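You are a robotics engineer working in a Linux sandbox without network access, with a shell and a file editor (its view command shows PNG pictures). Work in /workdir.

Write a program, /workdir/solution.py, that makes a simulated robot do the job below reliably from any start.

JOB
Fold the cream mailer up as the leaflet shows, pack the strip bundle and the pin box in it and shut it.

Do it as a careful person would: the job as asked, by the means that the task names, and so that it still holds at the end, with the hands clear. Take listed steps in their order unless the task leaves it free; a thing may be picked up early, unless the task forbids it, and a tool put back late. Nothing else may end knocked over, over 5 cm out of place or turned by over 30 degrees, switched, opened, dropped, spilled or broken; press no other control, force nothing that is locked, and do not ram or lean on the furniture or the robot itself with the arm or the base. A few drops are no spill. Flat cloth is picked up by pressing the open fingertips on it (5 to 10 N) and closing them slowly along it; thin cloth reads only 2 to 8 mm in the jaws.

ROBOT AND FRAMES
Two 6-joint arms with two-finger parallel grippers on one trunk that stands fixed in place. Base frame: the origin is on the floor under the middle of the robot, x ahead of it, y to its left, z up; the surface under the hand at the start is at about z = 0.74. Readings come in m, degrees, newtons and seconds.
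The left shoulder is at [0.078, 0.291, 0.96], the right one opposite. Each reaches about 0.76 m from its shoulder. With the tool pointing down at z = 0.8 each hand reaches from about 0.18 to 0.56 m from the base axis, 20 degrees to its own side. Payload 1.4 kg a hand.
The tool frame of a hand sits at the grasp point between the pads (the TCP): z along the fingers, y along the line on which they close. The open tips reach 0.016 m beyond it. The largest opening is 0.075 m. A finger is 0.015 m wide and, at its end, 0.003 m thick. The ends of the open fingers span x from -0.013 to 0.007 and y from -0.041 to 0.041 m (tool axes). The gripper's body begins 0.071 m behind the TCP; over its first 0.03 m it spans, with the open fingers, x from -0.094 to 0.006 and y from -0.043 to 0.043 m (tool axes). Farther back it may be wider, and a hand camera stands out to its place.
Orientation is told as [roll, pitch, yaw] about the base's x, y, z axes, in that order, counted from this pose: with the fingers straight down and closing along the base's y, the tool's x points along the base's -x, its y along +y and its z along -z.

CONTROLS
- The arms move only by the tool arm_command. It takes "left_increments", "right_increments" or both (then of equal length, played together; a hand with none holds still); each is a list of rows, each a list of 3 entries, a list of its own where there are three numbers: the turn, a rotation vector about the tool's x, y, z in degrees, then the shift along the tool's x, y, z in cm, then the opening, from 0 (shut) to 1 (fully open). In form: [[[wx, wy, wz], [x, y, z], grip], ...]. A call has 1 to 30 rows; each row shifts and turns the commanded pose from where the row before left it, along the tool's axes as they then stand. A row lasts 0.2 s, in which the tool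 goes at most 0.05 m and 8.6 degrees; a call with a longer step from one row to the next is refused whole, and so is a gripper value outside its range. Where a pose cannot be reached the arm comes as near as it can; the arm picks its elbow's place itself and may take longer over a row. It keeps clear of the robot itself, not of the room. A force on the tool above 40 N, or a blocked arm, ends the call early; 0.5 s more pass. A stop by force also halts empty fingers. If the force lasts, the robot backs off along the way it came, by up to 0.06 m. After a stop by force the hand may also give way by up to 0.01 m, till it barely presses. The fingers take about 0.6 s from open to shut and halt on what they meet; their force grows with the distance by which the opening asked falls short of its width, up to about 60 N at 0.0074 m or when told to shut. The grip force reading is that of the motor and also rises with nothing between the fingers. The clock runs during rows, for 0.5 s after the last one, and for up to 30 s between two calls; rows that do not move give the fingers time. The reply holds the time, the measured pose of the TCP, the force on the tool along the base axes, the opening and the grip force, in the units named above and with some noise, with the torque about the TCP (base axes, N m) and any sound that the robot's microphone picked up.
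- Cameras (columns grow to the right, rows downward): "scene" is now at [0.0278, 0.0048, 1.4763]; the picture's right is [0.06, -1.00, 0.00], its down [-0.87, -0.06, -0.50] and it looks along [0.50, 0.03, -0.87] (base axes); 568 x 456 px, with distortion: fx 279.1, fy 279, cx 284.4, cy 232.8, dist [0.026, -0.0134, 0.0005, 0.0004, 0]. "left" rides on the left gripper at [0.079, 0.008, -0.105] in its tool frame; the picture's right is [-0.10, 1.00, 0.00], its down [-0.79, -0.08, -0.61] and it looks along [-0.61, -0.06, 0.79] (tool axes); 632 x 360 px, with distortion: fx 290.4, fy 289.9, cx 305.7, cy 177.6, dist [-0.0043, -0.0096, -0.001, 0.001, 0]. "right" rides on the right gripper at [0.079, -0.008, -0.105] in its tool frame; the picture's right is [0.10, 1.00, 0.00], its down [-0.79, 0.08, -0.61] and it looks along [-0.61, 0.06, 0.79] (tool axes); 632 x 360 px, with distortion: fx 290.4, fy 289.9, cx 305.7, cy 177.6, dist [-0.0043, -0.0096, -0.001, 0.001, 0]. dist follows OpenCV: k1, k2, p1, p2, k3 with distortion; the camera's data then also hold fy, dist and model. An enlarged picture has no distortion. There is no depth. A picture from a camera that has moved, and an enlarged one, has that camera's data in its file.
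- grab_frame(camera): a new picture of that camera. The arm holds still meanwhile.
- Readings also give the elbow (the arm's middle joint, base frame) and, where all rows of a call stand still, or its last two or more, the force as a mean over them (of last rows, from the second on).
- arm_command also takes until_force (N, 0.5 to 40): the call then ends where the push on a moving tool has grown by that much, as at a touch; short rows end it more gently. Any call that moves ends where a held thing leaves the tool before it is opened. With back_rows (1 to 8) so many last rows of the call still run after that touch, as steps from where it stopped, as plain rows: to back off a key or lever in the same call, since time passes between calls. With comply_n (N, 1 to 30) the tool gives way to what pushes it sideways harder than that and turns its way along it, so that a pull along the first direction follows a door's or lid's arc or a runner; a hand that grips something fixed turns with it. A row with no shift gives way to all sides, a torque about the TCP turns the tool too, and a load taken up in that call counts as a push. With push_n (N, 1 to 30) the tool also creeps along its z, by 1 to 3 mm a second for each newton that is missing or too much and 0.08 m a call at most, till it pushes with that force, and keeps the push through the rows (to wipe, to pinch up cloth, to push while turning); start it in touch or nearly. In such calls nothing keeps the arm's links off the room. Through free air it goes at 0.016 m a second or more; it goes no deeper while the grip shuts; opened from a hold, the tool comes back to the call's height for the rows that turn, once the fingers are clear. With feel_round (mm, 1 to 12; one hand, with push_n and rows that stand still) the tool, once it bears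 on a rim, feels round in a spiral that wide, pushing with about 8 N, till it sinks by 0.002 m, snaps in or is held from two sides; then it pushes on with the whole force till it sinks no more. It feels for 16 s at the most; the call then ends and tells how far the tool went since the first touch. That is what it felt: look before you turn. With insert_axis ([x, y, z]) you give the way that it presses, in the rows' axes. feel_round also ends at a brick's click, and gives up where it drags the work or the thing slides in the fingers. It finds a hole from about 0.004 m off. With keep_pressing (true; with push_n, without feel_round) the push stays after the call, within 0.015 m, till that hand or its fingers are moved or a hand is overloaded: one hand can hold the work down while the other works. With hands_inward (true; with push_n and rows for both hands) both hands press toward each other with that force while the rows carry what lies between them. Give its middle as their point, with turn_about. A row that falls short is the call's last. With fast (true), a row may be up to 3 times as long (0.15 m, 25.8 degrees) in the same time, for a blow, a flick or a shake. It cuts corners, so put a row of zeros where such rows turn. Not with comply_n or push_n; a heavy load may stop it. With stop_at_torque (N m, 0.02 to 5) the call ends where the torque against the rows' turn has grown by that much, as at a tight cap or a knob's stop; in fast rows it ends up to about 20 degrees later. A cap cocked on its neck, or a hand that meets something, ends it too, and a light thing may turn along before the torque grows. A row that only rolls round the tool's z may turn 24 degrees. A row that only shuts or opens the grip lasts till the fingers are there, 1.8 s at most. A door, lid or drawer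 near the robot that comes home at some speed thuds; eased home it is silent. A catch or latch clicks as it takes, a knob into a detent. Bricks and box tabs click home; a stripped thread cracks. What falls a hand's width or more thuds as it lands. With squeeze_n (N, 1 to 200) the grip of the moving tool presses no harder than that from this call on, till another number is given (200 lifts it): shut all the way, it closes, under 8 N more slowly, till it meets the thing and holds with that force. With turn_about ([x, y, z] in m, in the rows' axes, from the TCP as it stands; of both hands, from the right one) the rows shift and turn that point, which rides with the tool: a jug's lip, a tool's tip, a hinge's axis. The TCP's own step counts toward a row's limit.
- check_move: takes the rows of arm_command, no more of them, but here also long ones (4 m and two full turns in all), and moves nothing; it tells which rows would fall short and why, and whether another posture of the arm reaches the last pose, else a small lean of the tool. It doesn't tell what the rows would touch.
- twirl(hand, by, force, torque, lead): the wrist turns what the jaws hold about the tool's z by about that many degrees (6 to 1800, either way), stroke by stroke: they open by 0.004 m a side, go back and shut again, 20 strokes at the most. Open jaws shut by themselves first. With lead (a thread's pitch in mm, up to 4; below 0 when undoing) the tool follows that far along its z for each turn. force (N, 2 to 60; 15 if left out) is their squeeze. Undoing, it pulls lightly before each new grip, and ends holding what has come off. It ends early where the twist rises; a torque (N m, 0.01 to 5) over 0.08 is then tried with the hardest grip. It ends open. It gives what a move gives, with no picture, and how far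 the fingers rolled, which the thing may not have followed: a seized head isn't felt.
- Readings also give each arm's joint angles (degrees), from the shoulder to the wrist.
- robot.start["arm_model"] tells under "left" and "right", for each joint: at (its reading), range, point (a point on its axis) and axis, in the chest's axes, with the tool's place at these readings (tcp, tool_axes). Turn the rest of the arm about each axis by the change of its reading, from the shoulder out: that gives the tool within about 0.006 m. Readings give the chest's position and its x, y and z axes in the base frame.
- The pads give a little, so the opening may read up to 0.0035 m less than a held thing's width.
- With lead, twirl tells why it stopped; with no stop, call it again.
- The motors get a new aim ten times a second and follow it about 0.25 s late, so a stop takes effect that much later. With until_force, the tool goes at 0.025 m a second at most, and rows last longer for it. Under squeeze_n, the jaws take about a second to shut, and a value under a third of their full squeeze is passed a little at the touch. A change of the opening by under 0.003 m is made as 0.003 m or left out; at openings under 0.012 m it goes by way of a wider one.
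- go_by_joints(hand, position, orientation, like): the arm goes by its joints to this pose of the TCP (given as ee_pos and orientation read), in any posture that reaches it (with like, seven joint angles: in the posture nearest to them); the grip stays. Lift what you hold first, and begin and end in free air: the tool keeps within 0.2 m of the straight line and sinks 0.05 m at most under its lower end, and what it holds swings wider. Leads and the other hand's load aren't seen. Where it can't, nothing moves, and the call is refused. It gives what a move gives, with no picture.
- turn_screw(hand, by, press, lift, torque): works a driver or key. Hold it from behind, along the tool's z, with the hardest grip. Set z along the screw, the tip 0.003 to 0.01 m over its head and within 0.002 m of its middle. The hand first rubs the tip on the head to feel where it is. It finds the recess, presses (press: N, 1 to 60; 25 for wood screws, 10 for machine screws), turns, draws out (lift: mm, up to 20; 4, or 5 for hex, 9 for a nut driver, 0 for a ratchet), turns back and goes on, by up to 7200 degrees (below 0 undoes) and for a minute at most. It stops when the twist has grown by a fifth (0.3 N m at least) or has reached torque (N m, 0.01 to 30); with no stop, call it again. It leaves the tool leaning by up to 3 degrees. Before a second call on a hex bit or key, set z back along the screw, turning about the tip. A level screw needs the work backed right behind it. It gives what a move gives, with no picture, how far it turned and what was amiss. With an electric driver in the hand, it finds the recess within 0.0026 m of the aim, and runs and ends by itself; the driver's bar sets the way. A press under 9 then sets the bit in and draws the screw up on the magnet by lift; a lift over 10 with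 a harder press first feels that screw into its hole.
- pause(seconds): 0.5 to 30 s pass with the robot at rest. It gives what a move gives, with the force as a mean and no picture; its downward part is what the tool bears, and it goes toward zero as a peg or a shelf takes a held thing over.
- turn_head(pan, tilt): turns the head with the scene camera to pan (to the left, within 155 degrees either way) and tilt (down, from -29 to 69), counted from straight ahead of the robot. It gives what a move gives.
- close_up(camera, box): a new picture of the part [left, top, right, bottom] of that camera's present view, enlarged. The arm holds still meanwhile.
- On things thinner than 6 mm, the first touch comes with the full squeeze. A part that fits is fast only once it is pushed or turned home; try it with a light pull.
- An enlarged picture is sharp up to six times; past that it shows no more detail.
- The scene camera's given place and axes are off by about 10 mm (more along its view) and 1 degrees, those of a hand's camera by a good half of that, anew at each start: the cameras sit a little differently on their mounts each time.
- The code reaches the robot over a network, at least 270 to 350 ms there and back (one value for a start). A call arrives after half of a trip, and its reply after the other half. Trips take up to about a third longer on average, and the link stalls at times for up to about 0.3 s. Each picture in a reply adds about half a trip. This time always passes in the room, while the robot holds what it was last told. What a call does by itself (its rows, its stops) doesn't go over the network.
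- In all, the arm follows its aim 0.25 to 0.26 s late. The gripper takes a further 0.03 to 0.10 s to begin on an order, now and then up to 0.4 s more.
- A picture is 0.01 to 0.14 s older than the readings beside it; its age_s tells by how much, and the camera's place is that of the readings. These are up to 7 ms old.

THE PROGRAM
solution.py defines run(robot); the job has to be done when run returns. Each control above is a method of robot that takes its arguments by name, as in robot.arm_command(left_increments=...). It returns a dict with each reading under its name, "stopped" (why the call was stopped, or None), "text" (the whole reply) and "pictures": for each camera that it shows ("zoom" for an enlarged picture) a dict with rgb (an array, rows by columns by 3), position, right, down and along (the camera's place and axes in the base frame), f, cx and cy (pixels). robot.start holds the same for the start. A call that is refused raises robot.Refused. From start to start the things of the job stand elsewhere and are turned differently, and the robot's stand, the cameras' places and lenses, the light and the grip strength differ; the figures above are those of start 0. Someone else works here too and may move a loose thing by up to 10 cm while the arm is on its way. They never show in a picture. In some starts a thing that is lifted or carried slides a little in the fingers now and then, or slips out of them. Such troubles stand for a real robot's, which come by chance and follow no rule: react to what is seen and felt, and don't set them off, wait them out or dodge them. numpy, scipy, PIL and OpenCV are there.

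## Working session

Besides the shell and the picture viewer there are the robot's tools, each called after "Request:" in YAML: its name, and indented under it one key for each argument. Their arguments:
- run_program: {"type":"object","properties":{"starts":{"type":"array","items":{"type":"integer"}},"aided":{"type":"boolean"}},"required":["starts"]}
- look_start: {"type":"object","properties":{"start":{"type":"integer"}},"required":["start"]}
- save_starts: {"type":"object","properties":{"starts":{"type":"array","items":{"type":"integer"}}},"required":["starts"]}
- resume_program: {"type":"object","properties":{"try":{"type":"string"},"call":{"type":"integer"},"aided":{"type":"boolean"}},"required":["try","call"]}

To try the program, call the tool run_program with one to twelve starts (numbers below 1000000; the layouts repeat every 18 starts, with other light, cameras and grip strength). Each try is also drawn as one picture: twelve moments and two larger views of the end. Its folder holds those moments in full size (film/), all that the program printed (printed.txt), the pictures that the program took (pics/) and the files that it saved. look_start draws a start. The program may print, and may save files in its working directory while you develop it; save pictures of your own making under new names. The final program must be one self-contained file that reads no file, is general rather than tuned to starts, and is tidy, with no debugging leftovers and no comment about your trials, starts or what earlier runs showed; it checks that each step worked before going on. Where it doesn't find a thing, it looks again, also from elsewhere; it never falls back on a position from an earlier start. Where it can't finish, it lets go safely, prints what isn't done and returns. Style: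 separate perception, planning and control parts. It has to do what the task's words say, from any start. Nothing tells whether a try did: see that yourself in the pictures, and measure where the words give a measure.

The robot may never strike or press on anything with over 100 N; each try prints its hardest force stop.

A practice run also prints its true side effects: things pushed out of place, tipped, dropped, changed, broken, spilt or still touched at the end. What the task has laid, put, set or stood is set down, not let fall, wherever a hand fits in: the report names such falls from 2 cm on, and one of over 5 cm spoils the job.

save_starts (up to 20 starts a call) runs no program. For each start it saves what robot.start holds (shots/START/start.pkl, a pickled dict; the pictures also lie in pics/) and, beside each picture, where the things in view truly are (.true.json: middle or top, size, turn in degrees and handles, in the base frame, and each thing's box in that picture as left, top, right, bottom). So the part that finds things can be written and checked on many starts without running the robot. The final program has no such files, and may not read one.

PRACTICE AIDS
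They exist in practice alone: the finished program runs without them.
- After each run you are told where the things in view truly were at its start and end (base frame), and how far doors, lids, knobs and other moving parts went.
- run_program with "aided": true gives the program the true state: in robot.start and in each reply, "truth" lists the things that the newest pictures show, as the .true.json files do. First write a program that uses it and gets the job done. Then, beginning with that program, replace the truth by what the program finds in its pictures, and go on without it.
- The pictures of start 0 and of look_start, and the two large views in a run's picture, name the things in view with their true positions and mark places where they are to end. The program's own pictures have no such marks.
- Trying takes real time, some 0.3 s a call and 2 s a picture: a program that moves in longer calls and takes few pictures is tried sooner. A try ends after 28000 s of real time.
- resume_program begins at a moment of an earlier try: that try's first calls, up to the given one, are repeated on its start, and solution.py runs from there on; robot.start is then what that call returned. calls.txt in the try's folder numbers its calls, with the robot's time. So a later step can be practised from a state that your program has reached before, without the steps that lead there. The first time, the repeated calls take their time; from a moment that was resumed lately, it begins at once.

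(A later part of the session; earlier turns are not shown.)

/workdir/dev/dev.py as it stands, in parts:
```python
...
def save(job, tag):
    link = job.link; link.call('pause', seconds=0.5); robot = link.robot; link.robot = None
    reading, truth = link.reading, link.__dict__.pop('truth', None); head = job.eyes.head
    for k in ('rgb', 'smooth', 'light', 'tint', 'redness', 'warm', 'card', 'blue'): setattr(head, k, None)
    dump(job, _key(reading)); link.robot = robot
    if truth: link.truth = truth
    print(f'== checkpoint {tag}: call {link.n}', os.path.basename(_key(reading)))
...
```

View /workdir/tmp/b.png

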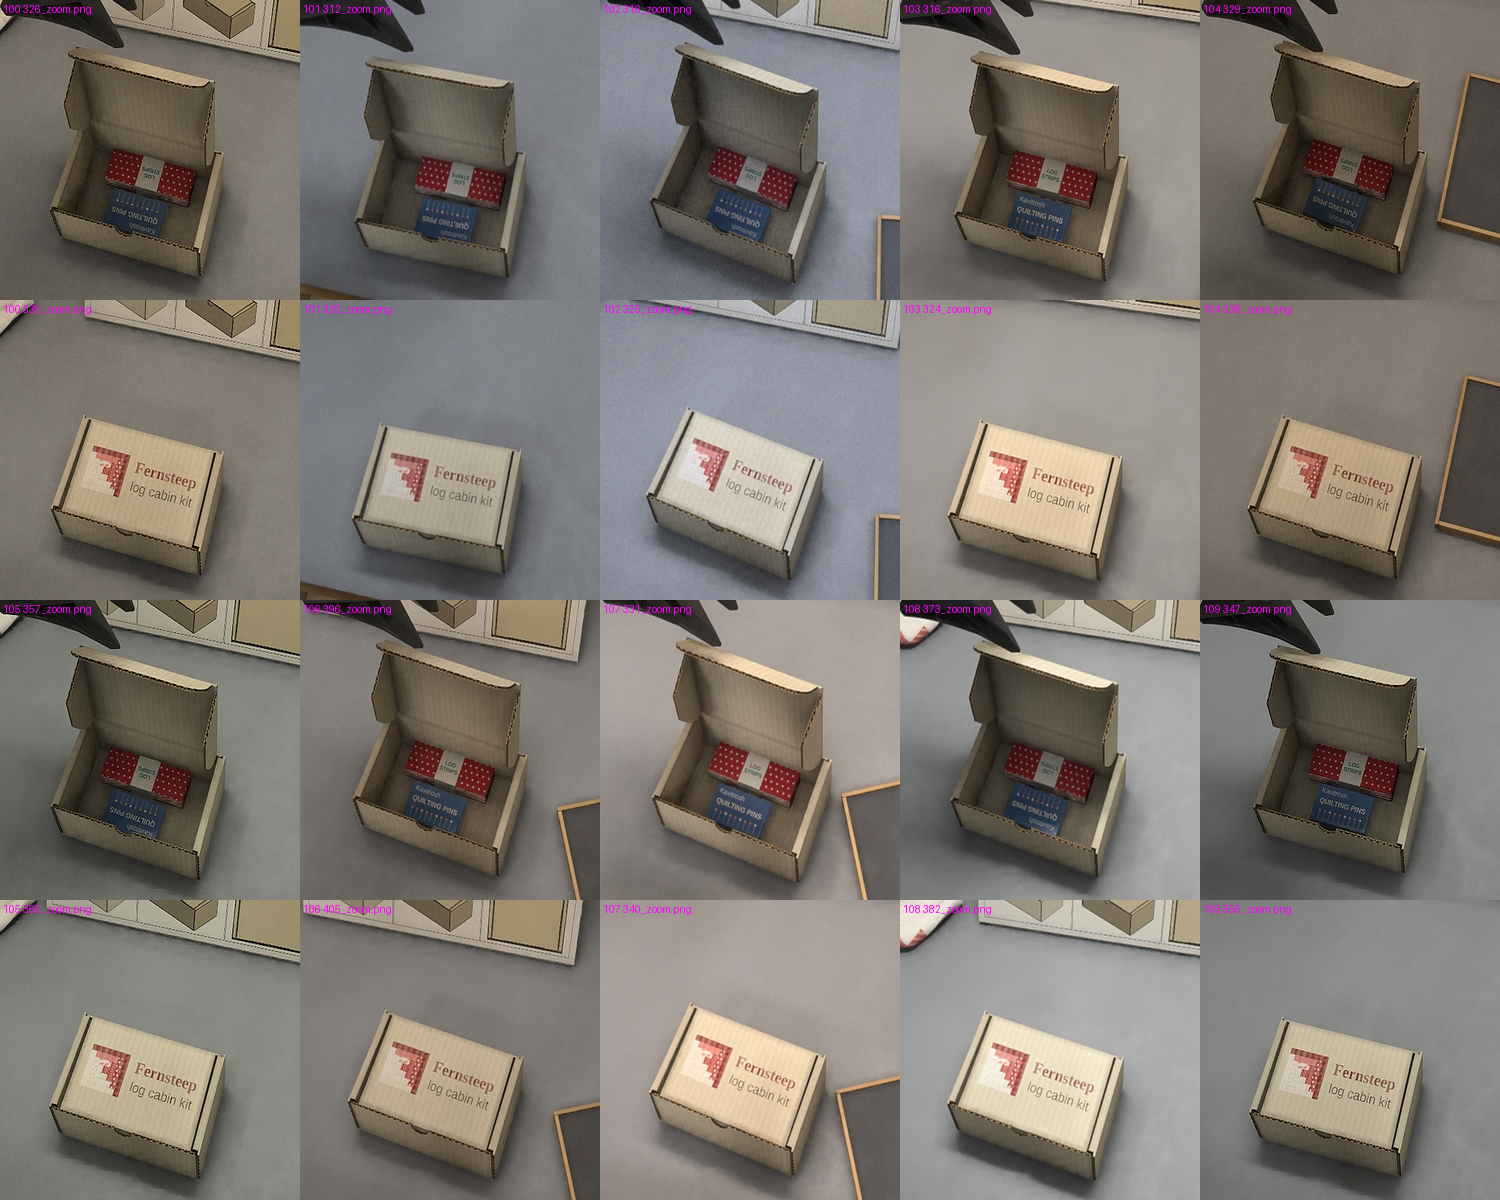

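View /workdir/tmp/a.png

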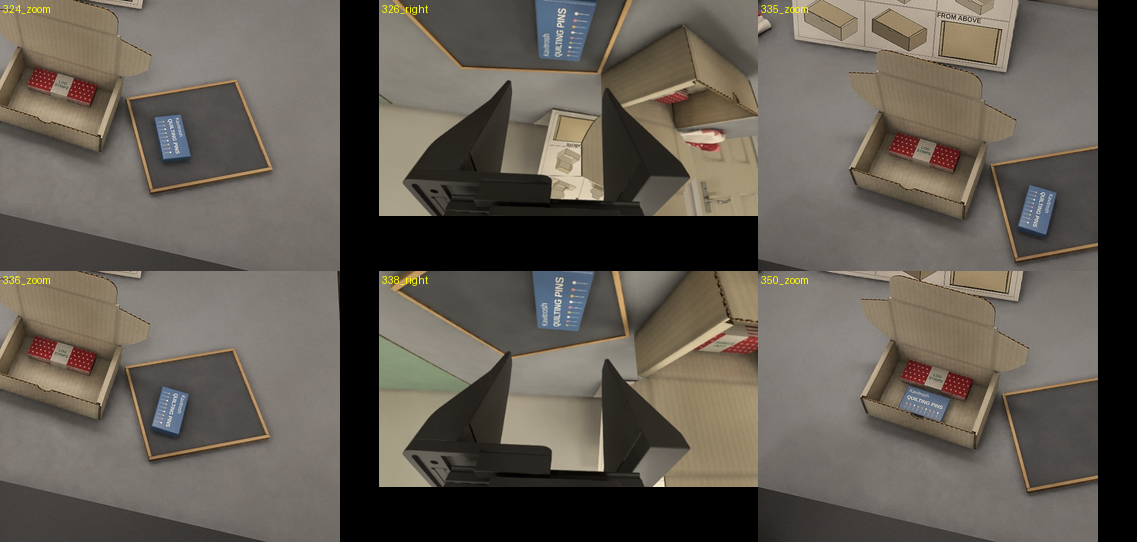

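Request:
run_program:
  starts: [110,111,112,113,114,115,116,117,118,119]

```text
start 110: the program ran to its end; ended at 839 s after 318 calls; force stops 0; side effects: none; picture: runs/094_start110/film.png
truly, at the start (base frame, m): cream mailer middle [0.408, 0.201, 0.741], turned 61.0 degrees; strip bundle middle [0.37, -0.143, 0.756], turned 113.0 degrees; cream mailer inside top [0.404, 0.203, 0.743], turned 61.0 degrees; pin box middle [0.453, -0.108, 0.756], turned 106.0 degrees; cream mailer back wall middle [0.333, 0.244, 0.741], turned to -0.0 degrees (shut 90.0, open 0.0); cream mailer lid middle [0.259, 0.285, 0.741], turned to -0.0 degrees (shut 90.0, open 0.0); cream mailer left back ear middle [0.278, 0.143, 0.741], turned to 0.0 degrees (shut 90.0, open 0.0); cream mailer left lid wing middle [0.208, 0.195, 0.741], turned to 0.0 degrees (shut 90.0, open 0.0); cream mailer right back ear middle [0.39, 0.343, 0.741], turned to 0.0 degrees (shut 90.0, open 0.0); cream mailer right lid wing middle [0.309, 0.376, 0.741], turned to 0.0 degrees (shut 90.0, open 0.0); cream mailer left outer wall middle [0.347, 0.094, 0.741], turned to -0.0 degrees (shut 90.0, open 0.0); cream mailer tuck flap middle [0.189, 0.325, 0.741], turned to -0.0 degrees (shut 90.0, open 0.0); cream mailer right outer wall middle [0.468, 0.309, 0.741], turned to -0.0 degrees (shut 90.0, open 0.0); cream mailer left wall top middle [0.331, 0.066, 0.741], turned to 0.0 degrees (shut 90.0, open 0.0); cream mailer front wall middle [0.482, 0.159, 0.741], turned to 0.0 degrees (shut 90.0, open 0.0); cream mailer right wall top middle [0.484, 0.337, 0.741], turned to 0.0 degrees (shut 90.0, open 0.0)
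truly, at the end (base frame, m): cream mailer middle [0.409, 0.201, 0.741], turned -98.0 degrees; pin box middle [0.393, 0.204, 0.751], turned 83.0 degrees; cream mailer left wall top middle [0.422, 0.29, 0.801], turned to 79.3 degrees (shut 90.0, open 0.0); cream mailer left outer wall middle [0.422, 0.293, 0.771], turned to 89.6 degrees (shut 90.0, open 0.0); cream mailer left inner wall middle [0.421, 0.286, 0.773], turned to 99.9 degrees (shut 90.0, open 0.0); cream mailer left lid wing middle [0.421, 0.282, 0.777], turned to 89.6 degrees (shut 90.0, open 0.0); cream mailer front wall middle [0.352, 0.209, 0.771], turned to 89.1 degrees (shut 90.0, open 0.0); cream mailer tuck flap middle [0.355, 0.209, 0.77], turned to 88.5 degrees (shut 90.0, open 0.0); cream mailer lid middle [0.409, 0.201, 0.798], turned to 91.1 degrees (shut 90.0, open 0.0)
truly, parts that move: cream mailer back wall turns from 90 (shut) to 0 (open) degrees: -0 at the start, -0.1 to 148.9 on the way, 91.3 at the end; cream mailer lid turns from 90 (shut) to 0 (open) degrees: -0 at the start, -11.1 to 91.1 on the way, 91.1 at the end; cream mailer left back ear turns from 90 (shut) to 0 (open) degrees: 0 at the start, -30.3 to 164.4 on the way, 89.5 at the end; cream mailer left lid wing turns from 90 (shut) to 0 (open) degrees: 0 at the start, -0.5 to 152.8 on the way, 89.6 at the end; cream mailer right back ear turns from 90 (shut) to 0 (open) degrees: 0 at the start, -13.7 to 156.1 on the way, 89.5 at the end; cream mailer right lid wing turns from 90 (shut) to 0 (open) degrees: 0 at the start, 0 to 153 on the way, 91.2 at the end; cream mailer left outer wall turns from 90 (shut) to 0 (open) degrees: -0 at the start, -0 to 90.4 on the way, 89.6 at the end; cream mailer tuck flap turns from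 90 (shut) to 0 (open) degrees: -0 at the start, -1 to 133.7 on the way, 88.5 at the end
pack the pin box: the right hand does not hold the pin box
The mailer is folded, packed and shut.

start 111: the program ran to its end; ended at 726 s after 267 calls; force stops 0; side effects: none; picture: runs/094_start111/film.png
truly, at the start (base frame, m): cream mailer middle [0.464, 0.073, 0.741], turned 5.0 degrees; strip bundle middle [0.38, -0.204, 0.756], turned 105.0 degrees; cream mailer inside top [0.463, 0.077, 0.743], turned 5.0 degrees; pin box middle [0.467, -0.181, 0.756], turned 98.0 degrees; cream mailer left back ear middle [0.341, 0.147, 0.741], turned to 0.0 degrees (shut 90.0, open 0.0); cream mailer left wall top middle [0.308, 0.059, 0.741], turned to 0.0 degrees (shut 90.0, open 0.0); cream mailer left outer wall middle [0.341, 0.062, 0.741], turned to -0.0 degrees (shut 90.0, open 0.0); cream mailer left inner wall middle [0.276, 0.056, 0.741], turned to 0.0 degrees (shut 90.0, open 0.0); cream mailer left lid wing middle [0.345, 0.234, 0.741], turned to 0.0 degrees (shut 90.0, open 0.0); cream mailer back wall middle [0.456, 0.159, 0.741], turned to -0.0 degrees (shut 90.0, open 0.0); cream mailer left front ear middle [0.357, -0.022, 0.741], turned to -0.0 degrees (shut 90.0, open 0.0); cream mailer lid middle [0.448, 0.243, 0.741], turned to -0.0 degrees (shut 90.0, open 0.0); cream mailer front wall middle [0.472, -0.012, 0.741], turned to 0.0 degrees (shut 90.0, open 0.0); cream mailer tuck flap middle [0.44, 0.324, 0.741], turned to -0.0 degrees (shut 90.0, open 0.0); cream mailer right back ear middle [0.57, 0.168, 0.741], turned to 0.0 degrees (shut 90.0, open 0.0); cream mailer right lid wing middle [0.551, 0.254, 0.741], turned to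 0.0 degrees (shut 90.0, open 0.0)
truly, at the end (base frame, m): cream mailer middle [0.405, 0.188, 0.741], turned -94.0 degrees; pin box middle [0.389, 0.195, 0.751], turned 85.0 degrees; cream mailer left wall top middle [0.411, 0.278, 0.801], turned to 80.6 degrees (shut 90.0, open 0.0); cream mailer left outer wall middle [0.412, 0.281, 0.771], turned to 89.6 degrees (shut 90.0, open 0.0); cream mailer left inner wall middle [0.411, 0.274, 0.773], turned to 98.6 degrees (shut 90.0, open 0.0); cream mailer left lid wing middle [0.411, 0.268, 0.777], turned to 92.7 degrees (shut 90.0, open 0.0); cream mailer front wall middle [0.348, 0.192, 0.771], turned to 89.1 degrees (shut 90.0, open 0.0); cream mailer tuck flap middle [0.351, 0.191, 0.77], turned to 88.5 degrees (shut 90.0, open 0.0); cream mailer lid middle [0.405, 0.188, 0.798], turned to 91.1 degrees (shut 90.0, open 0.0)
truly, parts that move: cream mailer left back ear turns from 90 (shut) to 0 (open) degrees: 0 at the start, -29 to 159.2 on the way, 89.5 at the end; cream mailer left wall top turns from 90 (shut) to 0 (open) degrees: 0 at the start, 0 to 98.7 on the way, 80.6 at the end; cream mailer left outer wall turns from 90 (shut) to 0 (open) degrees: -0 at the start, -0 to 90.4 on the way, 89.6 at the end; cream mailer left inner wall turns from 90 (shut) to 0 (open) degrees: 0 at the start, -0.1 to 108.4 on the way, 98.6 at the end; cream mailer left lid wing turns from 90 (shut) to 0 (open) degrees: 0 at the start, -0.2 to 157.8 on the way, 92.7 at the end; cream mailer back wall turns from 90 (shut) to 0 (open) degrees: -0 at the start, -0 to 148.6 on the way, 91.3 at the end; cream mailer left front ear turns from 90 (shut) to 0 (open) degrees: -0 at the start, -0 to 167.6 on the way, 89.5 at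 the end; cream mailer lid turns from 90 (shut) to 0 (open) degrees: -0 at the start, -9.4 to 91.1 on the way, 91.1 at the end
The mailer is folded, packed and shut.

start 112: the program ran to its end; ended at 830 s after 316 calls; force stops 0; side effects: none; picture: runs/094_start112/film.png
truly, at the start (base frame, m): cream mailer middle [0.327, 0.281, 0.741], turned -105.0 degrees; strip bundle middle [0.379, -0.071, 0.756], turned -15.0 degrees; cream mailer inside top [0.331, 0.28, 0.743], turned -105.0 degrees; pin box middle [0.356, -0.158, 0.756], turned -22.0 degrees; cream mailer right outer wall middle [0.295, 0.163, 0.741], turned to -0.0 degrees (shut 90.0, open 0.0); cream mailer front wall middle [0.245, 0.304, 0.741], turned to 0.0 degrees (shut 90.0, open 0.0); cream mailer back wall middle [0.41, 0.258, 0.741], turned to -0.0 degrees (shut 90.0, open 0.0); cream mailer right front ear middle [0.215, 0.193, 0.741], turned to -0.0 degrees (shut 90.0, open 0.0); cream mailer right wall top middle [0.286, 0.131, 0.741], turned to 0.0 degrees (shut 90.0, open 0.0); cream mailer right back ear middle [0.378, 0.148, 0.741], turned to 0.0 degrees (shut 90.0, open 0.0); cream mailer right inner wall middle [0.277, 0.1, 0.741], turned to 0.0 degrees (shut 90.0, open 0.0); cream mailer left outer wall middle [0.36, 0.4, 0.741], turned to -0.0 degrees (shut 90.0, open 0.0); cream mailer left front ear middle [0.276, 0.415, 0.741], turned to -0.0 degrees (shut 90.0, open 0.0); cream mailer left back ear middle [0.44, 0.369, 0.741], turned to 0.0 degrees (shut 90.0, open 0.0); cream mailer lid middle [0.492, 0.236, 0.741], turned to -0.0 degrees (shut 90.0, open 0.0); cream mailer right lid wing middle [0.465, 0.136, 0.741], turned to 0.0 degrees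 (shut 90.0, open 0.0)
truly, at the end (base frame, m): cream mailer middle [0.4, 0.186, 0.741], turned -94.0 degrees; pin box middle [0.386, 0.198, 0.751], turned 84.0 degrees; cream mailer left wall top middle [0.406, 0.276, 0.801], turned to 79.9 degrees (shut 90.0, open 0.0); cream mailer left outer wall middle [0.407, 0.279, 0.771], turned to 89.6 degrees (shut 90.0, open 0.0); cream mailer left inner wall middle [0.406, 0.272, 0.773], turned to 99.3 degrees (shut 90.0, open 0.0); cream mailer left lid wing middle [0.406, 0.268, 0.777], turned to 89.7 degrees (shut 90.0, open 0.0); cream mailer front wall middle [0.343, 0.19, 0.771], turned to 89.1 degrees (shut 90.0, open 0.0); cream mailer tuck flap middle [0.346, 0.189, 0.77], turned to 88.5 degrees (shut 90.0, open 0.0); cream mailer lid middle [0.4, 0.186, 0.798], turned to 91.1 degrees (shut 90.0, open 0.0)
truly, parts that move: cream mailer right outer wall turns from 90 (shut) to 0 (open) degrees: -0 at the start, -0 to 90.4 on the way, 89.6 at the end; cream mailer front wall turns from 90 (shut) to 0 (open) degrees: 0 at the start, 0 to 103.2 on the way, 89.1 at the end; cream mailer back wall turns from 90 (shut) to 0 (open) degrees: -0 at the start, -0.1 to 148.8 on the way, 91.3 at the end; cream mailer right front ear turns from 90 (shut) to 0 (open) degrees: -0 at the start, -0 to 165.3 on the way, 89.5 at the end; cream mailer right wall top turns from 90 (shut) to 0 (open) degrees: 0 at the start, -0.2 to 91.2 on the way, 80 at the end; cream mailer right back ear turns from 90 (shut) to 0 (open) degrees: 0 at the start, -13.4 to 154.8 on the way, 89.5 at the end; cream mailer right inner wall turns from 90 (shut) to 0 (open) degrees: 0 at the start, -0.1 to 110.5 on the way, 99.2 at the end; cream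 mailer left outer wall turns from 90 (shut) to 0 (open) degrees: -0 at the start, -0.1 to 90.4 on the way, 89.6 at the end
The mailer is folded, packed and shut.

start 113: the program ran to its end; ended at 776 s after 282 calls; force stops 0; side effects: none; picture: runs/094_start113/film.png
truly, at the start (base frame, m): cream mailer middle [0.453, 0.243, 0.741], turned -5.0 degrees; strip bundle middle [0.362, -0.114, 0.756], turned 153.0 degrees; cream mailer inside top [0.454, 0.247, 0.743], turned -5.0 degrees; pin box middle [0.403, -0.034, 0.756], turned 146.0 degrees; cream mailer left outer wall middle [0.331, 0.253, 0.741], turned to -0.0 degrees (shut 90.0, open 0.0); cream mailer left wall top middle [0.298, 0.256, 0.741], turned to 0.0 degrees (shut 90.0, open 0.0); cream mailer left back ear middle [0.346, 0.337, 0.741], turned to 0.0 degrees (shut 90.0, open 0.0); cream mailer left inner wall middle [0.266, 0.259, 0.741], turned to 0.0 degrees (shut 90.0, open 0.0); cream mailer left front ear middle [0.332, 0.168, 0.741], turned to -0.0 degrees (shut 90.0, open 0.0); cream mailer left lid wing middle [0.364, 0.423, 0.741], turned to 0.0 degrees (shut 90.0, open 0.0); cream mailer back wall middle [0.46, 0.329, 0.741], turned to -0.0 degrees (shut 90.0, open 0.0); cream mailer front wall middle [0.446, 0.158, 0.741], turned to 0.0 degrees (shut 90.0, open 0.0); cream mailer lid middle [0.467, 0.413, 0.741], turned to -0.0 degrees (shut 90.0, open 0.0); cream mailer right back ear middle [0.575, 0.319, 0.741], turned to 0.0 degrees (shut 90.0, open 0.0); cream mailer tuck flap middle [0.474, 0.494, 0.741], turned to -0.0 degrees (shut 90.0, open 0.0); cream mailer right outer wall middle [0.576, 0.234, 0.741], turned to -0.0 degrees (shut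 90.0, open 0.0)
truly, at the end (base frame, m): cream mailer middle [0.391, 0.192, 0.741], turned -95.0 degrees; pin box middle [0.377, 0.203, 0.751], turned -95.0 degrees; cream mailer left wall top middle [0.399, 0.281, 0.801], turned to 79.6 degrees (shut 90.0, open 0.0); cream mailer left outer wall middle [0.399, 0.285, 0.771], turned to 89.6 degrees (shut 90.0, open 0.0); cream mailer left inner wall middle [0.399, 0.278, 0.773], turned to 99.6 degrees (shut 90.0, open 0.0); cream mailer left lid wing middle [0.399, 0.274, 0.777], turned to 89.0 degrees (shut 90.0, open 0.0); cream mailer front wall middle [0.335, 0.197, 0.771], turned to 89.1 degrees (shut 90.0, open 0.0); cream mailer tuck flap middle [0.338, 0.196, 0.77], turned to 88.5 degrees (shut 90.0, open 0.0); cream mailer lid middle [0.392, 0.192, 0.798], turned to 91.1 degrees (shut 90.0, open 0.0)
truly, parts that move: cream mailer left outer wall turns from 90 (shut) to 0 (open) degrees: -0 at the start, -0 to 90.4 on the way, 89.6 at the end; cream mailer left wall top turns from 90 (shut) to 0 (open) degrees: 0 at the start, 0 to 98.7 on the way, 79.6 at the end; cream mailer left back ear turns from 90 (shut) to 0 (open) degrees: 0 at the start, -30.1 to 157 on the way, 89.5 at the end; cream mailer left inner wall turns from 90 (shut) to 0 (open) degrees: 0 at the start, 0 to 110.6 on the way, 99.6 at the end; cream mailer left front ear turns from 90 (shut) to 0 (open) degrees: -0 at the start, -0.2 to 167.7 on the way, 89.5 at the end; cream mailer left lid wing turns from 90 (shut) to 0 (open) degrees: 0 at the start, -0.4 to 151.7 on the way, 89 at the end; cream mailer back wall turns from 90 (shut) to 0 (open) degrees: -0 at the start, -0.1 to 148.9 on the way, 91.3 at the end; cream mailer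 front wall turns from 90 (shut) to 0 (open) degrees: 0 at the start, 0 to 100.6 on the way, 89.1 at the end
pack the pin box: the right hand does not hold the pin box
The mailer is folded, packed and shut.

start 114: the program ran to its end; ended at 814 s after 304 calls; force stops 1, the hardest at 40 N; side effects: none; picture: runs/094_start114/film.png
truly, at the start (base frame, m): cream mailer middle [0.508, 0.181, 0.741], turned 74.0 degrees; strip bundle middle [0.49, -0.152, 0.756], turned -31.0 degrees; cream mailer inside top [0.504, 0.182, 0.743], turned 74.0 degrees; pin box middle [0.444, -0.229, 0.756], turned -38.0 degrees; cream mailer right lid wing middle [0.373, 0.329, 0.741], turned to 0.0 degrees (shut 90.0, open 0.0); cream mailer tuck flap middle [0.267, 0.252, 0.741], turned to -0.0 degrees (shut 90.0, open 0.0); cream mailer right back ear middle [0.459, 0.315, 0.741], turned to 0.0 degrees (shut 90.0, open 0.0); cream mailer lid middle [0.345, 0.229, 0.741], turned to -0.0 degrees (shut 90.0, open 0.0); black order tray middle [0.465, -0.189, 0.745], turned -34.0 degrees; cream mailer back wall middle [0.425, 0.206, 0.741], turned to -0.0 degrees (shut 90.0, open 0.0); cream mailer right inner wall middle [0.561, 0.362, 0.741], turned to 0.0 degrees (shut 90.0, open 0.0); cream mailer right wall top middle [0.552, 0.331, 0.741], turned to 0.0 degrees (shut 90.0, open 0.0); cream mailer right outer wall middle [0.543, 0.299, 0.741], turned to -0.0 degrees (shut 90.0, open 0.0); cream mailer left lid wing middle [0.314, 0.13, 0.741], turned to 0.0 degrees (shut 90.0, open 0.0)
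truly, at the end (base frame, m): cream mailer middle [0.399, 0.187, 0.741], turned -95.0 degrees; pin box middle [0.383, 0.183, 0.751], turned 86.0 degrees; cream mailer left wall top middle [0.408, 0.276, 0.801], turned to 80.1 degrees (shut 90.0, open 0.0); cream mailer left outer wall middle [0.408, 0.28, 0.771], turned to 89.6 degrees (shut 90.0, open 0.0); cream mailer left inner wall middle [0.407, 0.273, 0.773], turned to 99.1 degrees (shut 90.0, open 0.0); cream mailer left lid wing middle [0.407, 0.268, 0.777], turned to 90.4 degrees (shut 90.0, open 0.0); cream mailer front wall middle [0.343, 0.192, 0.771], turned to 89.1 degrees (shut 90.0, open 0.0); cream mailer tuck flap middle [0.346, 0.192, 0.77], turned to 88.5 degrees (shut 90.0, open 0.0); cream mailer lid middle [0.4, 0.187, 0.798], turned to 91.1 degrees (shut 90.0, open 0.0)
truly, parts that move: cream mailer right lid wing turns from 90 (shut) to 0 (open) degrees: 0 at the start, 0 to 154.2 on the way, 90.6 at the end; cream mailer tuck flap turns from 90 (shut) to 0 (open) degrees: -0 at the start, -0.9 to 130.1 on the way, 88.5 at the end; cream mailer right back ear turns from 90 (shut) to 0 (open) degrees: 0 at the start, -12.8 to 157.9 on the way, 89.5 at the end; cream mailer lid turns from 90 (shut) to 0 (open) degrees: -0 at the start, -11.5 to 91.1 on the way, 91.1 at the end; cream mailer back wall turns from 90 (shut) to 0 (open) degrees: -0 at the start, -0 to 148.5 on the way, 91.3 at the end; cream mailer right inner wall turns from 90 (shut) to 0 (open) degrees: 0 at the start, 0 to 110.6 on the way, 99.9 at the end; cream mailer right wall top turns from 90 (shut) to 0 (open) degrees: 0 at the start, 0 to 97.7 on the way, 79.3 at the end; cream mailer right outer wall turns from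 90 (shut) to 0 (open) degrees: -0 at the start, -0 to 90.4 on the way, 89.6 at the end
raise the front wall: the arm was stopped: stopped in row 4 (left hand): the force on the tool passed its limit at 40 N (the readings are from after the stop); the commanded pose is now the measured one
roll the left wall: the left hand does not hold the side wall
The mailer is folded, packed and shut.

start 115: the program ran to its end; ended at 804 s after 291 calls; force stops 0; side effects: none; picture: runs/094_start115/film.png
truly, at the start (base frame, m): cream mailer middle [0.429, 0.177, 0.741], turned -87.0 degrees; strip bundle middle [0.494, -0.152, 0.756], turned -78.0 degrees; cream mailer inside top [0.433, 0.177, 0.743], turned -87.0 degrees; pin box middle [0.405, -0.17, 0.756], turned -85.0 degrees; cream mailer front wall middle [0.343, 0.172, 0.741], turned to 0.0 degrees (shut 90.0, open 0.0); cream mailer left front ear middle [0.338, 0.287, 0.741], turned to -0.0 degrees (shut 90.0, open 0.0); cream mailer left outer wall middle [0.422, 0.3, 0.741], turned to -0.0 degrees (shut 90.0, open 0.0); cream mailer left wall top middle [0.42, 0.332, 0.741], turned to 0.0 degrees (shut 90.0, open 0.0); cream mailer right front ear middle [0.351, 0.057, 0.741], turned to -0.0 degrees (shut 90.0, open 0.0); cream mailer left inner wall middle [0.419, 0.365, 0.741], turned to 0.0 degrees (shut 90.0, open 0.0); cream mailer back wall middle [0.515, 0.182, 0.741], turned to -0.0 degrees (shut 90.0, open 0.0); cream mailer left back ear middle [0.507, 0.296, 0.741], turned to 0.0 degrees (shut 90.0, open 0.0); cream mailer right outer wall middle [0.436, 0.054, 0.741], turned to -0.0 degrees (shut 90.0, open 0.0); cream mailer right wall top middle [0.438, 0.021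, 0.741], turned to 0.0 degrees (shut 90.0, open 0.0); cream mailer right back ear middle [0.52, 0.067, 0.741], turned to 0.0 degrees (shut 90.0, open 0.0); cream mailer right inner wall middle [0.44, -0.011, 0.741], turned to 0.0 degrees (shut 90.0, open 0.0)
truly, at the end (base frame, m): cream mailer middle [0.399, 0.204, 0.741], turned -94.0 degrees; pin box middle [0.383, 0.209, 0.751], turned -94.0 degrees; cream mailer left wall top middle [0.405, 0.294, 0.801], turned to 80.4 degrees (shut 90.0, open 0.0); cream mailer left outer wall middle [0.405, 0.297, 0.771], turned to 89.6 degrees (shut 90.0, open 0.0); cream mailer left inner wall middle [0.405, 0.29, 0.773], turned to 98.8 degrees (shut 90.0, open 0.0); cream mailer left lid wing middle [0.405, 0.286, 0.777], turned to 89.7 degrees (shut 90.0, open 0.0); cream mailer front wall middle [0.342, 0.208, 0.771], turned to 89.1 degrees (shut 90.0, open 0.0); cream mailer tuck flap middle [0.345, 0.208, 0.77], turned to 88.4 degrees (shut 90.0, open 0.0); cream mailer lid middle [0.399, 0.204, 0.798], turned to 91.1 degrees (shut 90.0, open 0.0)
truly, parts that move: cream mailer front wall turns from 90 (shut) to 0 (open) degrees: 0 at the start, 0 to 99.7 on the way, 89.1 at the end; cream mailer left front ear turns from 90 (shut) to 0 (open) degrees: -0 at the start, -0 to 165.8 on the way, 89.5 at the end; cream mailer left outer wall turns from 90 (shut) to 0 (open) degrees: -0 at the start, -0 to 90.5 on the way, 89.6 at the end; cream mailer left wall top turns from 90 (shut) to 0 (open) degrees: 0 at the start, -0.3 to 98.7 on the way, 80.4 at the end; cream mailer right front ear turns from 90 (shut) to 0 (open) degrees: -0 at the start, -0 to 161.7 on the way, 89.5 at the end; cream mailer left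 inner wall turns from 90 (shut) to 0 (open) degrees: 0 at the start, 0 to 108.4 on the way, 98.8 at the end; cream mailer back wall turns from 90 (shut) to 0 (open) degrees: -0 at the start, -0.1 to 148.8 on the way, 91.3 at the end; cream mailer left back ear turns from 90 (shut) to 0 (open) degrees: 0 at the start, -30 to 159.4 on the way, 89.5 at the end
The mailer is folded, packed and shut.

start 116: the program ran to its end; ended at 876 s after 323 calls; force stops 0; side effects: none; picture: runs/094_start116/film.png
truly, at the start (base frame, m): cream mailer middle [0.345, 0.287, 0.741], turned -81.0 degrees; strip bundle middle [0.272, -0.118, 0.756], turned 133.0 degrees; cream mailer inside top [0.349, 0.288, 0.743], turned -81.0 degrees; pin box middle [0.337, -0.055, 0.756], turned 126.0 degrees; cream mailer left outer wall middle [0.327, 0.409, 0.741], turned to -0.0 degrees (shut 90.0, open 0.0); cream mailer left back ear middle [0.411, 0.414, 0.741], turned to 0.0 degrees (shut 90.0, open 0.0); cream mailer left wall top middle [0.322, 0.441, 0.741], turned to 0.0 degrees (shut 90.0, open 0.0); black order tray middle [0.306, -0.088, 0.745], turned 130.0 degrees; cream mailer back wall middle [0.43, 0.3, 0.741], turned to -0.0 degrees (shut 90.0, open 0.0); cream mailer left front ear middle [0.244, 0.388, 0.741], turned to -0.0 degrees (shut 90.0, open 0.0); cream mailer left inner wall middle [0.317, 0.473, 0.741], turned to 0.0 degrees (shut 90.0, open 0.0); cream mailer front wall middle [0.261, 0.274, 0.741], turned to 0.0 degrees (shut 90.0, open 0.0); cream mailer right inner wall middle [0.374, 0.101, 0.741], turned to 0.0 degrees (shut 90.0, open 0.0); cream mailer right front ear middle [0.279, 0.161, 0.741], turned to -0.0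 degrees (shut 90.0, open 0.0); cream mailer right wall top middle [0.369, 0.133, 0.741], turned to 0.0 degrees (shut 90.0, open 0.0); cream mailer left lid wing middle [0.499, 0.416, 0.741], turned to 0.0 degrees (shut 90.0, open 0.0)
truly, at the end (base frame, m): cream mailer middle [0.405, 0.202, 0.741], turned -95.0 degrees; pin box middle [0.39, 0.202, 0.751], turned 85.0 degrees; cream mailer left wall top middle [0.413, 0.292, 0.801], turned to 79.3 degrees (shut 90.0, open 0.0); cream mailer left outer wall middle [0.414, 0.295, 0.771], turned to 89.6 degrees (shut 90.0, open 0.0); cream mailer left inner wall middle [0.413, 0.288, 0.773], turned to 99.9 degrees (shut 90.0, open 0.0); cream mailer left lid wing middle [0.413, 0.283, 0.777], turned to 91.5 degrees (shut 90.0, open 0.0); cream mailer front wall middle [0.348, 0.207, 0.771], turned to 89.1 degrees (shut 90.0, open 0.0); cream mailer tuck flap middle [0.351, 0.207, 0.77], turned to 88.5 degrees (shut 90.0, open 0.0); cream mailer lid middle [0.405, 0.202, 0.798], turned to 91.1 degrees (shut 90.0, open 0.0)
truly, parts that move: cream mailer left outer wall turns from 90 (shut) to 0 (open) degrees: -0 at the start, -0 to 90.4 on the way, 89.6 at the end; cream mailer left back ear turns from 90 (shut) to 0 (open) degrees: 0 at the start, -30.4 to 158.7 on the way, 89.5 at the end; cream mailer left wall top turns from 90 (shut) to 0 (open) degrees: 0 at the start, 0 to 98.7 on the way, 79.3 at the end; cream mailer back wall turns from 90 (shut) to 0 (open) degrees: -0 at the start, -0.1 to 148.9 on the way, 91.3 at the end; cream mailer left front ear turns from 90 (shut) to 0 (open) degrees: -0 at the start, -0 to 164.8 on the way, 89.5 at the end; cream mailer left inner wall turns from 90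 (shut) to 0 (open) degrees: 0 at the start, -0.1 to 111.2 on the way, 99.9 at the end; cream mailer front wall turns from 90 (shut) to 0 (open) degrees: 0 at the start, 0 to 100.5 on the way, 89.1 at the end; cream mailer right inner wall turns from 90 (shut) to 0 (open) degrees: 0 at the start, 0 to 110 on the way, 98.9 at the end
The mailer is folded, packed and shut.

start 117: the program ran to its end; ended at 770 s after 280 calls; force stops 0; side effects: none; picture: runs/094_start117/film.png
truly, at the start (base frame, m): cream mailer middle [0.446, 0.044, 0.741], turned -14.0 degrees; strip bundle middle [0.518, -0.251, 0.756], turned -41.0 degrees; cream mailer inside top [0.447, 0.048, 0.743], turned -14.0 degrees; pin box middle [0.459, -0.319, 0.756], turned -48.0 degrees; black order tray middle [0.487, -0.283, 0.745], turned -44.0 degrees; cream mailer left lid wing middle [0.387, 0.235, 0.741], turned to 0.0 degrees (shut 90.0, open 0.0); cream mailer front wall middle [0.425, -0.039, 0.741], turned to 0.0 degrees (shut 90.0, open 0.0); cream mailer tuck flap middle [0.507, 0.288, 0.741], turned to -0.0 degrees (shut 90.0, open 0.0); cream mailer right front ear middle [0.537, -0.066, 0.741], turned to -0.0 degrees (shut 90.0, open 0.0); cream mailer left front ear middle [0.314, -0.01, 0.741], turned to -0.0 degrees (shut 90.0, open 0.0); cream mailer left back ear middle [0.355, 0.154, 0.741], turned to 0.0 degrees (shut 90.0, open 0.0); cream mailer lid middle [0.487, 0.209, 0.741], turned to -0.0 degrees (shut 90.0, open 0.0); cream mailer left inner wall middle [0.263, 0.09, 0.741], turned to 0.0 degrees (shut 90.0, open 0.0); cream mailer right outer wall middle [0.565, 0.014, 0.741], turned to -0.0 degrees (shut 90.0, open 0.0); cream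 mailer left wall top middle [0.295, 0.082, 0.741], turned to 0.0 degrees (shut 90.0, open 0.0); cream mailer left outer wall middle [0.327, 0.074, 0.741], turned to -0.0 degrees (shut 90.0, open 0.0)
truly, at the end (base frame, m): cream mailer middle [0.4, 0.195, 0.741], turned -94.0 degrees; pin box middle [0.384, 0.183, 0.751], turned 86.0 degrees; cream mailer left wall top middle [0.407, 0.285, 0.801], turned to 82.2 degrees (shut 90.0, open 0.0); cream mailer left outer wall middle [0.408, 0.288, 0.771], turned to 89.6 degrees (shut 90.0, open 0.0); cream mailer left inner wall middle [0.407, 0.281, 0.772], turned to 97.0 degrees (shut 90.0, open 0.0); cream mailer left lid wing middle [0.407, 0.277, 0.777], turned to 89.0 degrees (shut 90.0, open 0.0); cream mailer front wall middle [0.344, 0.199, 0.771], turned to 89.1 degrees (shut 90.0, open 0.0); cream mailer tuck flap middle [0.347, 0.199, 0.77], turned to 88.5 degrees (shut 90.0, open 0.0); cream mailer lid middle [0.401, 0.195, 0.798], turned to 91.1 degrees (shut 90.0, open 0.0); black order tray middle [0.487, -0.283, 0.745], turned -44.0 degrees
truly, parts that move: cream mailer left lid wing turns from 90 (shut) to 0 (open) degrees: 0 at the start, -0.2 to 150.2 on the way, 89 at the end; cream mailer front wall turns from 90 (shut) to 0 (open) degrees: 0 at the start, 0 to 98.3 on the way, 89.1 at the end; cream mailer tuck flap turns from 90 (shut) to 0 (open) degrees: -0 at the start, -0.7 to 134 on the way, 88.5 at the end; cream mailer right front ear turns from 90 (shut) to 0 (open) degrees: -0 at the start, -0 to 164.7 on the way, 89.5 at the end; cream mailer left front ear turns from 90 (shut) to 0 (open) degrees: -0 at the start, -0 to 168.6 on the way, 89.5 at the end; cream mailer left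 back ear turns from 90 (shut) to 0 (open) degrees: 0 at the start, -30 to 157.2 on the way, 89.5 at the end; cream mailer lid turns from 90 (shut) to 0 (open) degrees: -0 at the start, -11.1 to 91.1 on the way, 91.1 at the end; cream mailer left inner wall turns from 90 (shut) to 0 (open) degrees: 0 at the start, -0.1 to 99.5 on the way, 97 at the end
The mailer is folded, packed and shut.

start 118: the program ran to its end; ended at 764 s after 284 calls; force stops 0; side effects: none; picture: runs/094_start118/film.png
truly, at the start (base frame, m): cream mailer middle [0.317, 0.18, 0.741], turned -25.0 degrees; strip bundle middle [0.265, -0.171, 0.756], turned 105.0 degrees; cream mailer inside top [0.319, 0.184, 0.743], turned -25.0 degrees; pin box middle [0.352, -0.147, 0.756], turned 98.0 degrees; cream mailer back wall middle [0.354, 0.258, 0.741], turned to -0.0 degrees (shut 90.0, open 0.0); cream mailer left back ear middle [0.249, 0.306, 0.741], turned to 0.0 degrees (shut 90.0, open 0.0); cream mailer left outer wall middle [0.206, 0.233, 0.741], turned to -0.0 degrees (shut 90.0, open 0.0); cream mailer lid middle [0.39, 0.335, 0.741], turned to -0.0 degrees (shut 90.0, open 0.0); cream mailer left wall top middle [0.176, 0.247, 0.741], turned to -0.0 degrees (shut 90.0, open 0.0); cream mailer front wall middle [0.281, 0.103, 0.741], turned to 0.0 degrees (shut 90.0, open 0.0); cream mailer left lid wing middle [0.297, 0.38, 0.741], turned to 0.0 degrees (shut 90.0, open 0.0); cream mailer right back ear middle [0.457, 0.208, 0.741], turned to 0.0 degrees (shut 90.0, open 0.0); cream mailer right outer wall middle [0.428, 0.128, 0.741], turned to -0.0 degrees (shut 90.0, open 0.0); cream mailer left front ear middle [0.177, 0.153, 0.741],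 turned to -0.0 degrees (shut 90.0, open 0.0); cream mailer right lid wing middle [0.484, 0.291, 0.741], turned to 0.0 degrees (shut 90.0, open 0.0); cream mailer right wall top middle [0.458, 0.114, 0.741], turned to 0.0 degrees (shut 90.0, open 0.0)
truly, at the end (base frame, m): cream mailer middle [0.398, 0.184, 0.741], turned -95.0 degrees; pin box middle [0.384, 0.194, 0.751], turned 86.0 degrees; cream mailer left wall top middle [0.405, 0.274, 0.801], turned to 79.4 degrees (shut 90.0, open 0.0); cream mailer left outer wall middle [0.406, 0.278, 0.771], turned to 89.6 degrees (shut 90.0, open 0.0); cream mailer left inner wall middle [0.405, 0.271, 0.773], turned to 99.8 degrees (shut 90.0, open 0.0); cream mailer left lid wing middle [0.405, 0.265, 0.777], turned to 92.3 degrees (shut 90.0, open 0.0); cream mailer front wall middle [0.341, 0.189, 0.771], turned to 89.1 degrees (shut 90.0, open 0.0); cream mailer tuck flap middle [0.344, 0.189, 0.77], turned to 88.5 degrees (shut 90.0, open 0.0); cream mailer lid middle [0.398, 0.184, 0.798], turned to 91.1 degrees (shut 90.0, open 0.0); black order tray middle [0.309, -0.161, 0.745], turned 102.0 degrees
truly, parts that move: cream mailer back wall turns from 90 (shut) to 0 (open) degrees: -0 at the start, -0.1 to 148.9 on the way, 91.3 at the end; cream mailer left back ear turns from 90 (shut) to 0 (open) degrees: 0 at the start, -30.1 to 161.7 on the way, 89.5 at the end; cream mailer left outer wall turns from 90 (shut) to 0 (open) degrees: -0 at the start, -0 to 90.4 on the way, 89.6 at the end; cream mailer lid turns from 90 (shut) to 0 (open) degrees: -0 at the start, -11.1 to 91.1 on the way, 91.1 at the end; cream mailer left wall top turns from 90 (shut) to 0 (open) degrees: -0 at the start, -0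 to 98.1 on the way, 79.4 at the end; cream mailer front wall turns from 90 (shut) to 0 (open) degrees: 0 at the start, 0 to 99.7 on the way, 89.1 at the end; cream mailer left lid wing turns from 90 (shut) to 0 (open) degrees: 0 at the start, -0.5 to 157.1 on the way, 92.3 at the end; cream mailer right back ear turns from 90 (shut) to 0 (open) degrees: 0 at the start, -13.5 to 154.9 on the way, 89.5 at the end
The mailer is folded, packed and shut.

start 119: the program ran to its end; ended at 781 s after 279 calls; force stops 0; side effects: none; picture: runs/094_start119/film.png
truly, at the start (base frame, m): cream mailer middle [0.47, 0.144, 0.741], turned -21.0 degrees; strip bundle middle [0.501, -0.158, 0.756], turned -35.0 degrees; cream mailer inside top [0.472, 0.148, 0.743], turned -21.0 degrees; pin box middle [0.449, -0.232, 0.756], turned -42.0 degrees; cream mailer left outer wall middle [0.356, 0.189, 0.741], turned to -0.0 degrees (shut 90.0, open 0.0); cream mailer left wall top middle [0.325, 0.201, 0.741], turned to -0.0 degrees (shut 90.0, open 0.0); cream mailer left inner wall middle [0.295, 0.212, 0.741], turned to -0.0 degrees (shut 90.0, open 0.0); cream mailer left back ear middle [0.394, 0.265, 0.741], turned to 0.0 degrees (shut 90.0, open 0.0); cream mailer left front ear middle [0.333, 0.107, 0.741], turned to -0.0 degrees (shut 90.0, open 0.0); cream mailer back wall middle [0.501, 0.225, 0.741], turned to -0.0 degrees (shut 90.0, open 0.0); cream mailer front wall middle [0.439, 0.065, 0.741], turned to 0.0 degrees (shut 90.0, open 0.0); cream mailer left lid wing middle [0.435, 0.342, 0.741], turned to 0.0 degrees (shut 90.0, open 0.0); cream mailer lid middle [0.532, 0.304, 0.741], turned to -0.0 degrees (shut 90.0, open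 0.0); cream mailer right outer wall middle [0.585, 0.1, 0.741], turned to -0.0 degrees (shut 90.0, open 0.0); cream mailer right back ear middle [0.608, 0.182, 0.741], turned to 0.0 degrees (shut 90.0, open 0.0); cream mailer right front ear middle [0.547, 0.024, 0.741], turned to -0.0 degrees (shut 90.0, open 0.0)
truly, at the end (base frame, m): cream mailer middle [0.386, 0.201, 0.741], turned -89.0 degrees; pin box middle [0.371, 0.203, 0.751], turned 89.0 degrees; cream mailer left wall top middle [0.385, 0.291, 0.801], turned to 79.6 degrees (shut 90.0, open 0.0); cream mailer left outer wall middle [0.385, 0.294, 0.771], turned to 89.6 degrees (shut 90.0, open 0.0); cream mailer left inner wall middle [0.385, 0.287, 0.773], turned to 99.6 degrees (shut 90.0, open 0.0); cream mailer left lid wing middle [0.386, 0.283, 0.777], turned to 90.9 degrees (shut 90.0, open 0.0); cream mailer front wall middle [0.329, 0.2, 0.771], turned to 89.1 degrees (shut 90.0, open 0.0); cream mailer tuck flap middle [0.332, 0.2, 0.77], turned to 88.5 degrees (shut 90.0, open 0.0); cream mailer lid middle [0.387, 0.201, 0.798], turned to 91.1 degrees (shut 90.0, open 0.0)
truly, parts that move: cream mailer left outer wall turns from 90 (shut) to 0 (open) degrees: -0 at the start, -0.1 to 90.4 on the way, 89.6 at the end; cream mailer left wall top turns from 90 (shut) to 0 (open) degrees: -0 at the start, -0 to 99 on the way, 79.6 at the end; cream mailer left inner wall turns from 90 (shut) to 0 (open) degrees: -0 at the start, -0 to 110.7 on the way, 99.6 at the end; cream mailer left back ear turns from 90 (shut) to 0 (open) degrees: 0 at the start, -29.3 to 156.2 on the way, 89.5 at the end; cream mailer left front ear turns from 90 (shut) to 0 (open) degrees: -0 at the start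, -0 to 167.9 on the way, 89.5 at the end; cream mailer back wall turns from 90 (shut) to 0 (open) degrees: -0 at the start, -0.1 to 148.7 on the way, 91.3 at the end; cream mailer front wall turns from 90 (shut) to 0 (open) degrees: 0 at the start, 0 to 101 on the way, 89.1 at the end; cream mailer left lid wing turns from 90 (shut) to 0 (open) degrees: 0 at the start, 0 to 155.1 on the way, 90.9 at the end
roll the left wall: the left hand does not hold the side wall
The mailer is folded, packed and shut.
```

```bash
cd /workdir && python3 - <<'EOF'
import glob, os, json
from PIL import Image, ImageDraw
def zooms(d): return sorted(glob.glob(d+'/pics/*_zoom.png'))
W=Image.new('RGB',(1250,1000))
for k,d in enumerate(sorted(glob.glob('runs/094_*'))):
    z=zooms(d)
    for r,f in enumerate((z[-2],z[-1])):
        im=Image.open(f).convert('RGB'); w,h=im.size
        im=im.crop((int(w*.15),int(h*.15),int(w*.85),int(h*.85))).resize((250,250),Image.LANCZOS)
        ImageDraw.Draw(im).text((3,3),d[-3:]+' '+os.path.basename(f),fill=(255,0,255))
        W.paste(im,((k%5)*250,(k//5)*500+r*250))
W.save('tmp/b.png')
EOF
for s in 110 113; do ls runs/094_start$s/pics | grep png | tail -36 | head -22 | tr '\n' ' '; echo; done; for d in 093_start109 094_start114 094_start119; do ls runs/$d/pics | grep png | tail -50 | head -22 | tr '\n' ' '; echo; done
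```

```text
256_zoom.png 257_zoom.png 259_zoom.png 264_right.png 270_zoom.png 274_zoom.png 275_zoom.png 276_zoom.png 278_right.png 284_zoom.png 291_zoom.png 292_zoom.png 295_right.png 300_zoom.png 305_zoom.png 306_zoom.png 310_zoom.png 311_left.png 314_zoom.png 317_zoom.png 318_right.png 327_zoom.png 
215_left.png 225_zoom.png 226_zoom.png 228_zoom.png 232_right.png 238_zoom.png 244_zoom.png 245_zoom.png 246_zoom.png 248_right.png 254_zoom.png 255_zoom.png 258_right.png 263_zoom.png 269_zoom.png 270_zoom.png 272_zoom.png 273_left.png 276_zoom.png 279_zoom.png 280_right.png 289_zoom.png 
197_zoom.png 198_right.png 208_zoom.png 213_zoom.png 216_zoom.png 217_left.png 223_zoom.png 224_left.png 226_zoom.png 227_left.png 232_zoom.png 233_left.png 236_zoom.png 237_left.png 244_zoom.png 245_left.png 251_zoom.png 255_zoom.png 256_left.png 266_zoom.png 267_zoom.png 269_zoom.png 
193_right.png 199_zoom.png 200_right.png 209_zoom.png 214_zoom.png 217_zoom.png 218_left.png 224_zoom.png 225_left.png 227_zoom.png 228_left.png 233_zoom.png 234_left.png 237_zoom.png 238_left.png 244_zoom.png 245_left.png 252_zoom.png 255_zoom.png 256_left.png 265_zoom.png 266_zoom.png 
167_right.png 176_zoom.png 181_zoom.png 184_zoom.png 185_left.png 191_zoom.png 192_left.png 194_zoom.png 195_left.png 200_zoom.png 201_left.png 204_zoom.png 205_left.png 212_zoom.png 213_left.png 220_zoom.png 223_zoom.png 224_left.png 233_zoom.png 234_zoom.png 236_zoom.png 241_right.png 
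```

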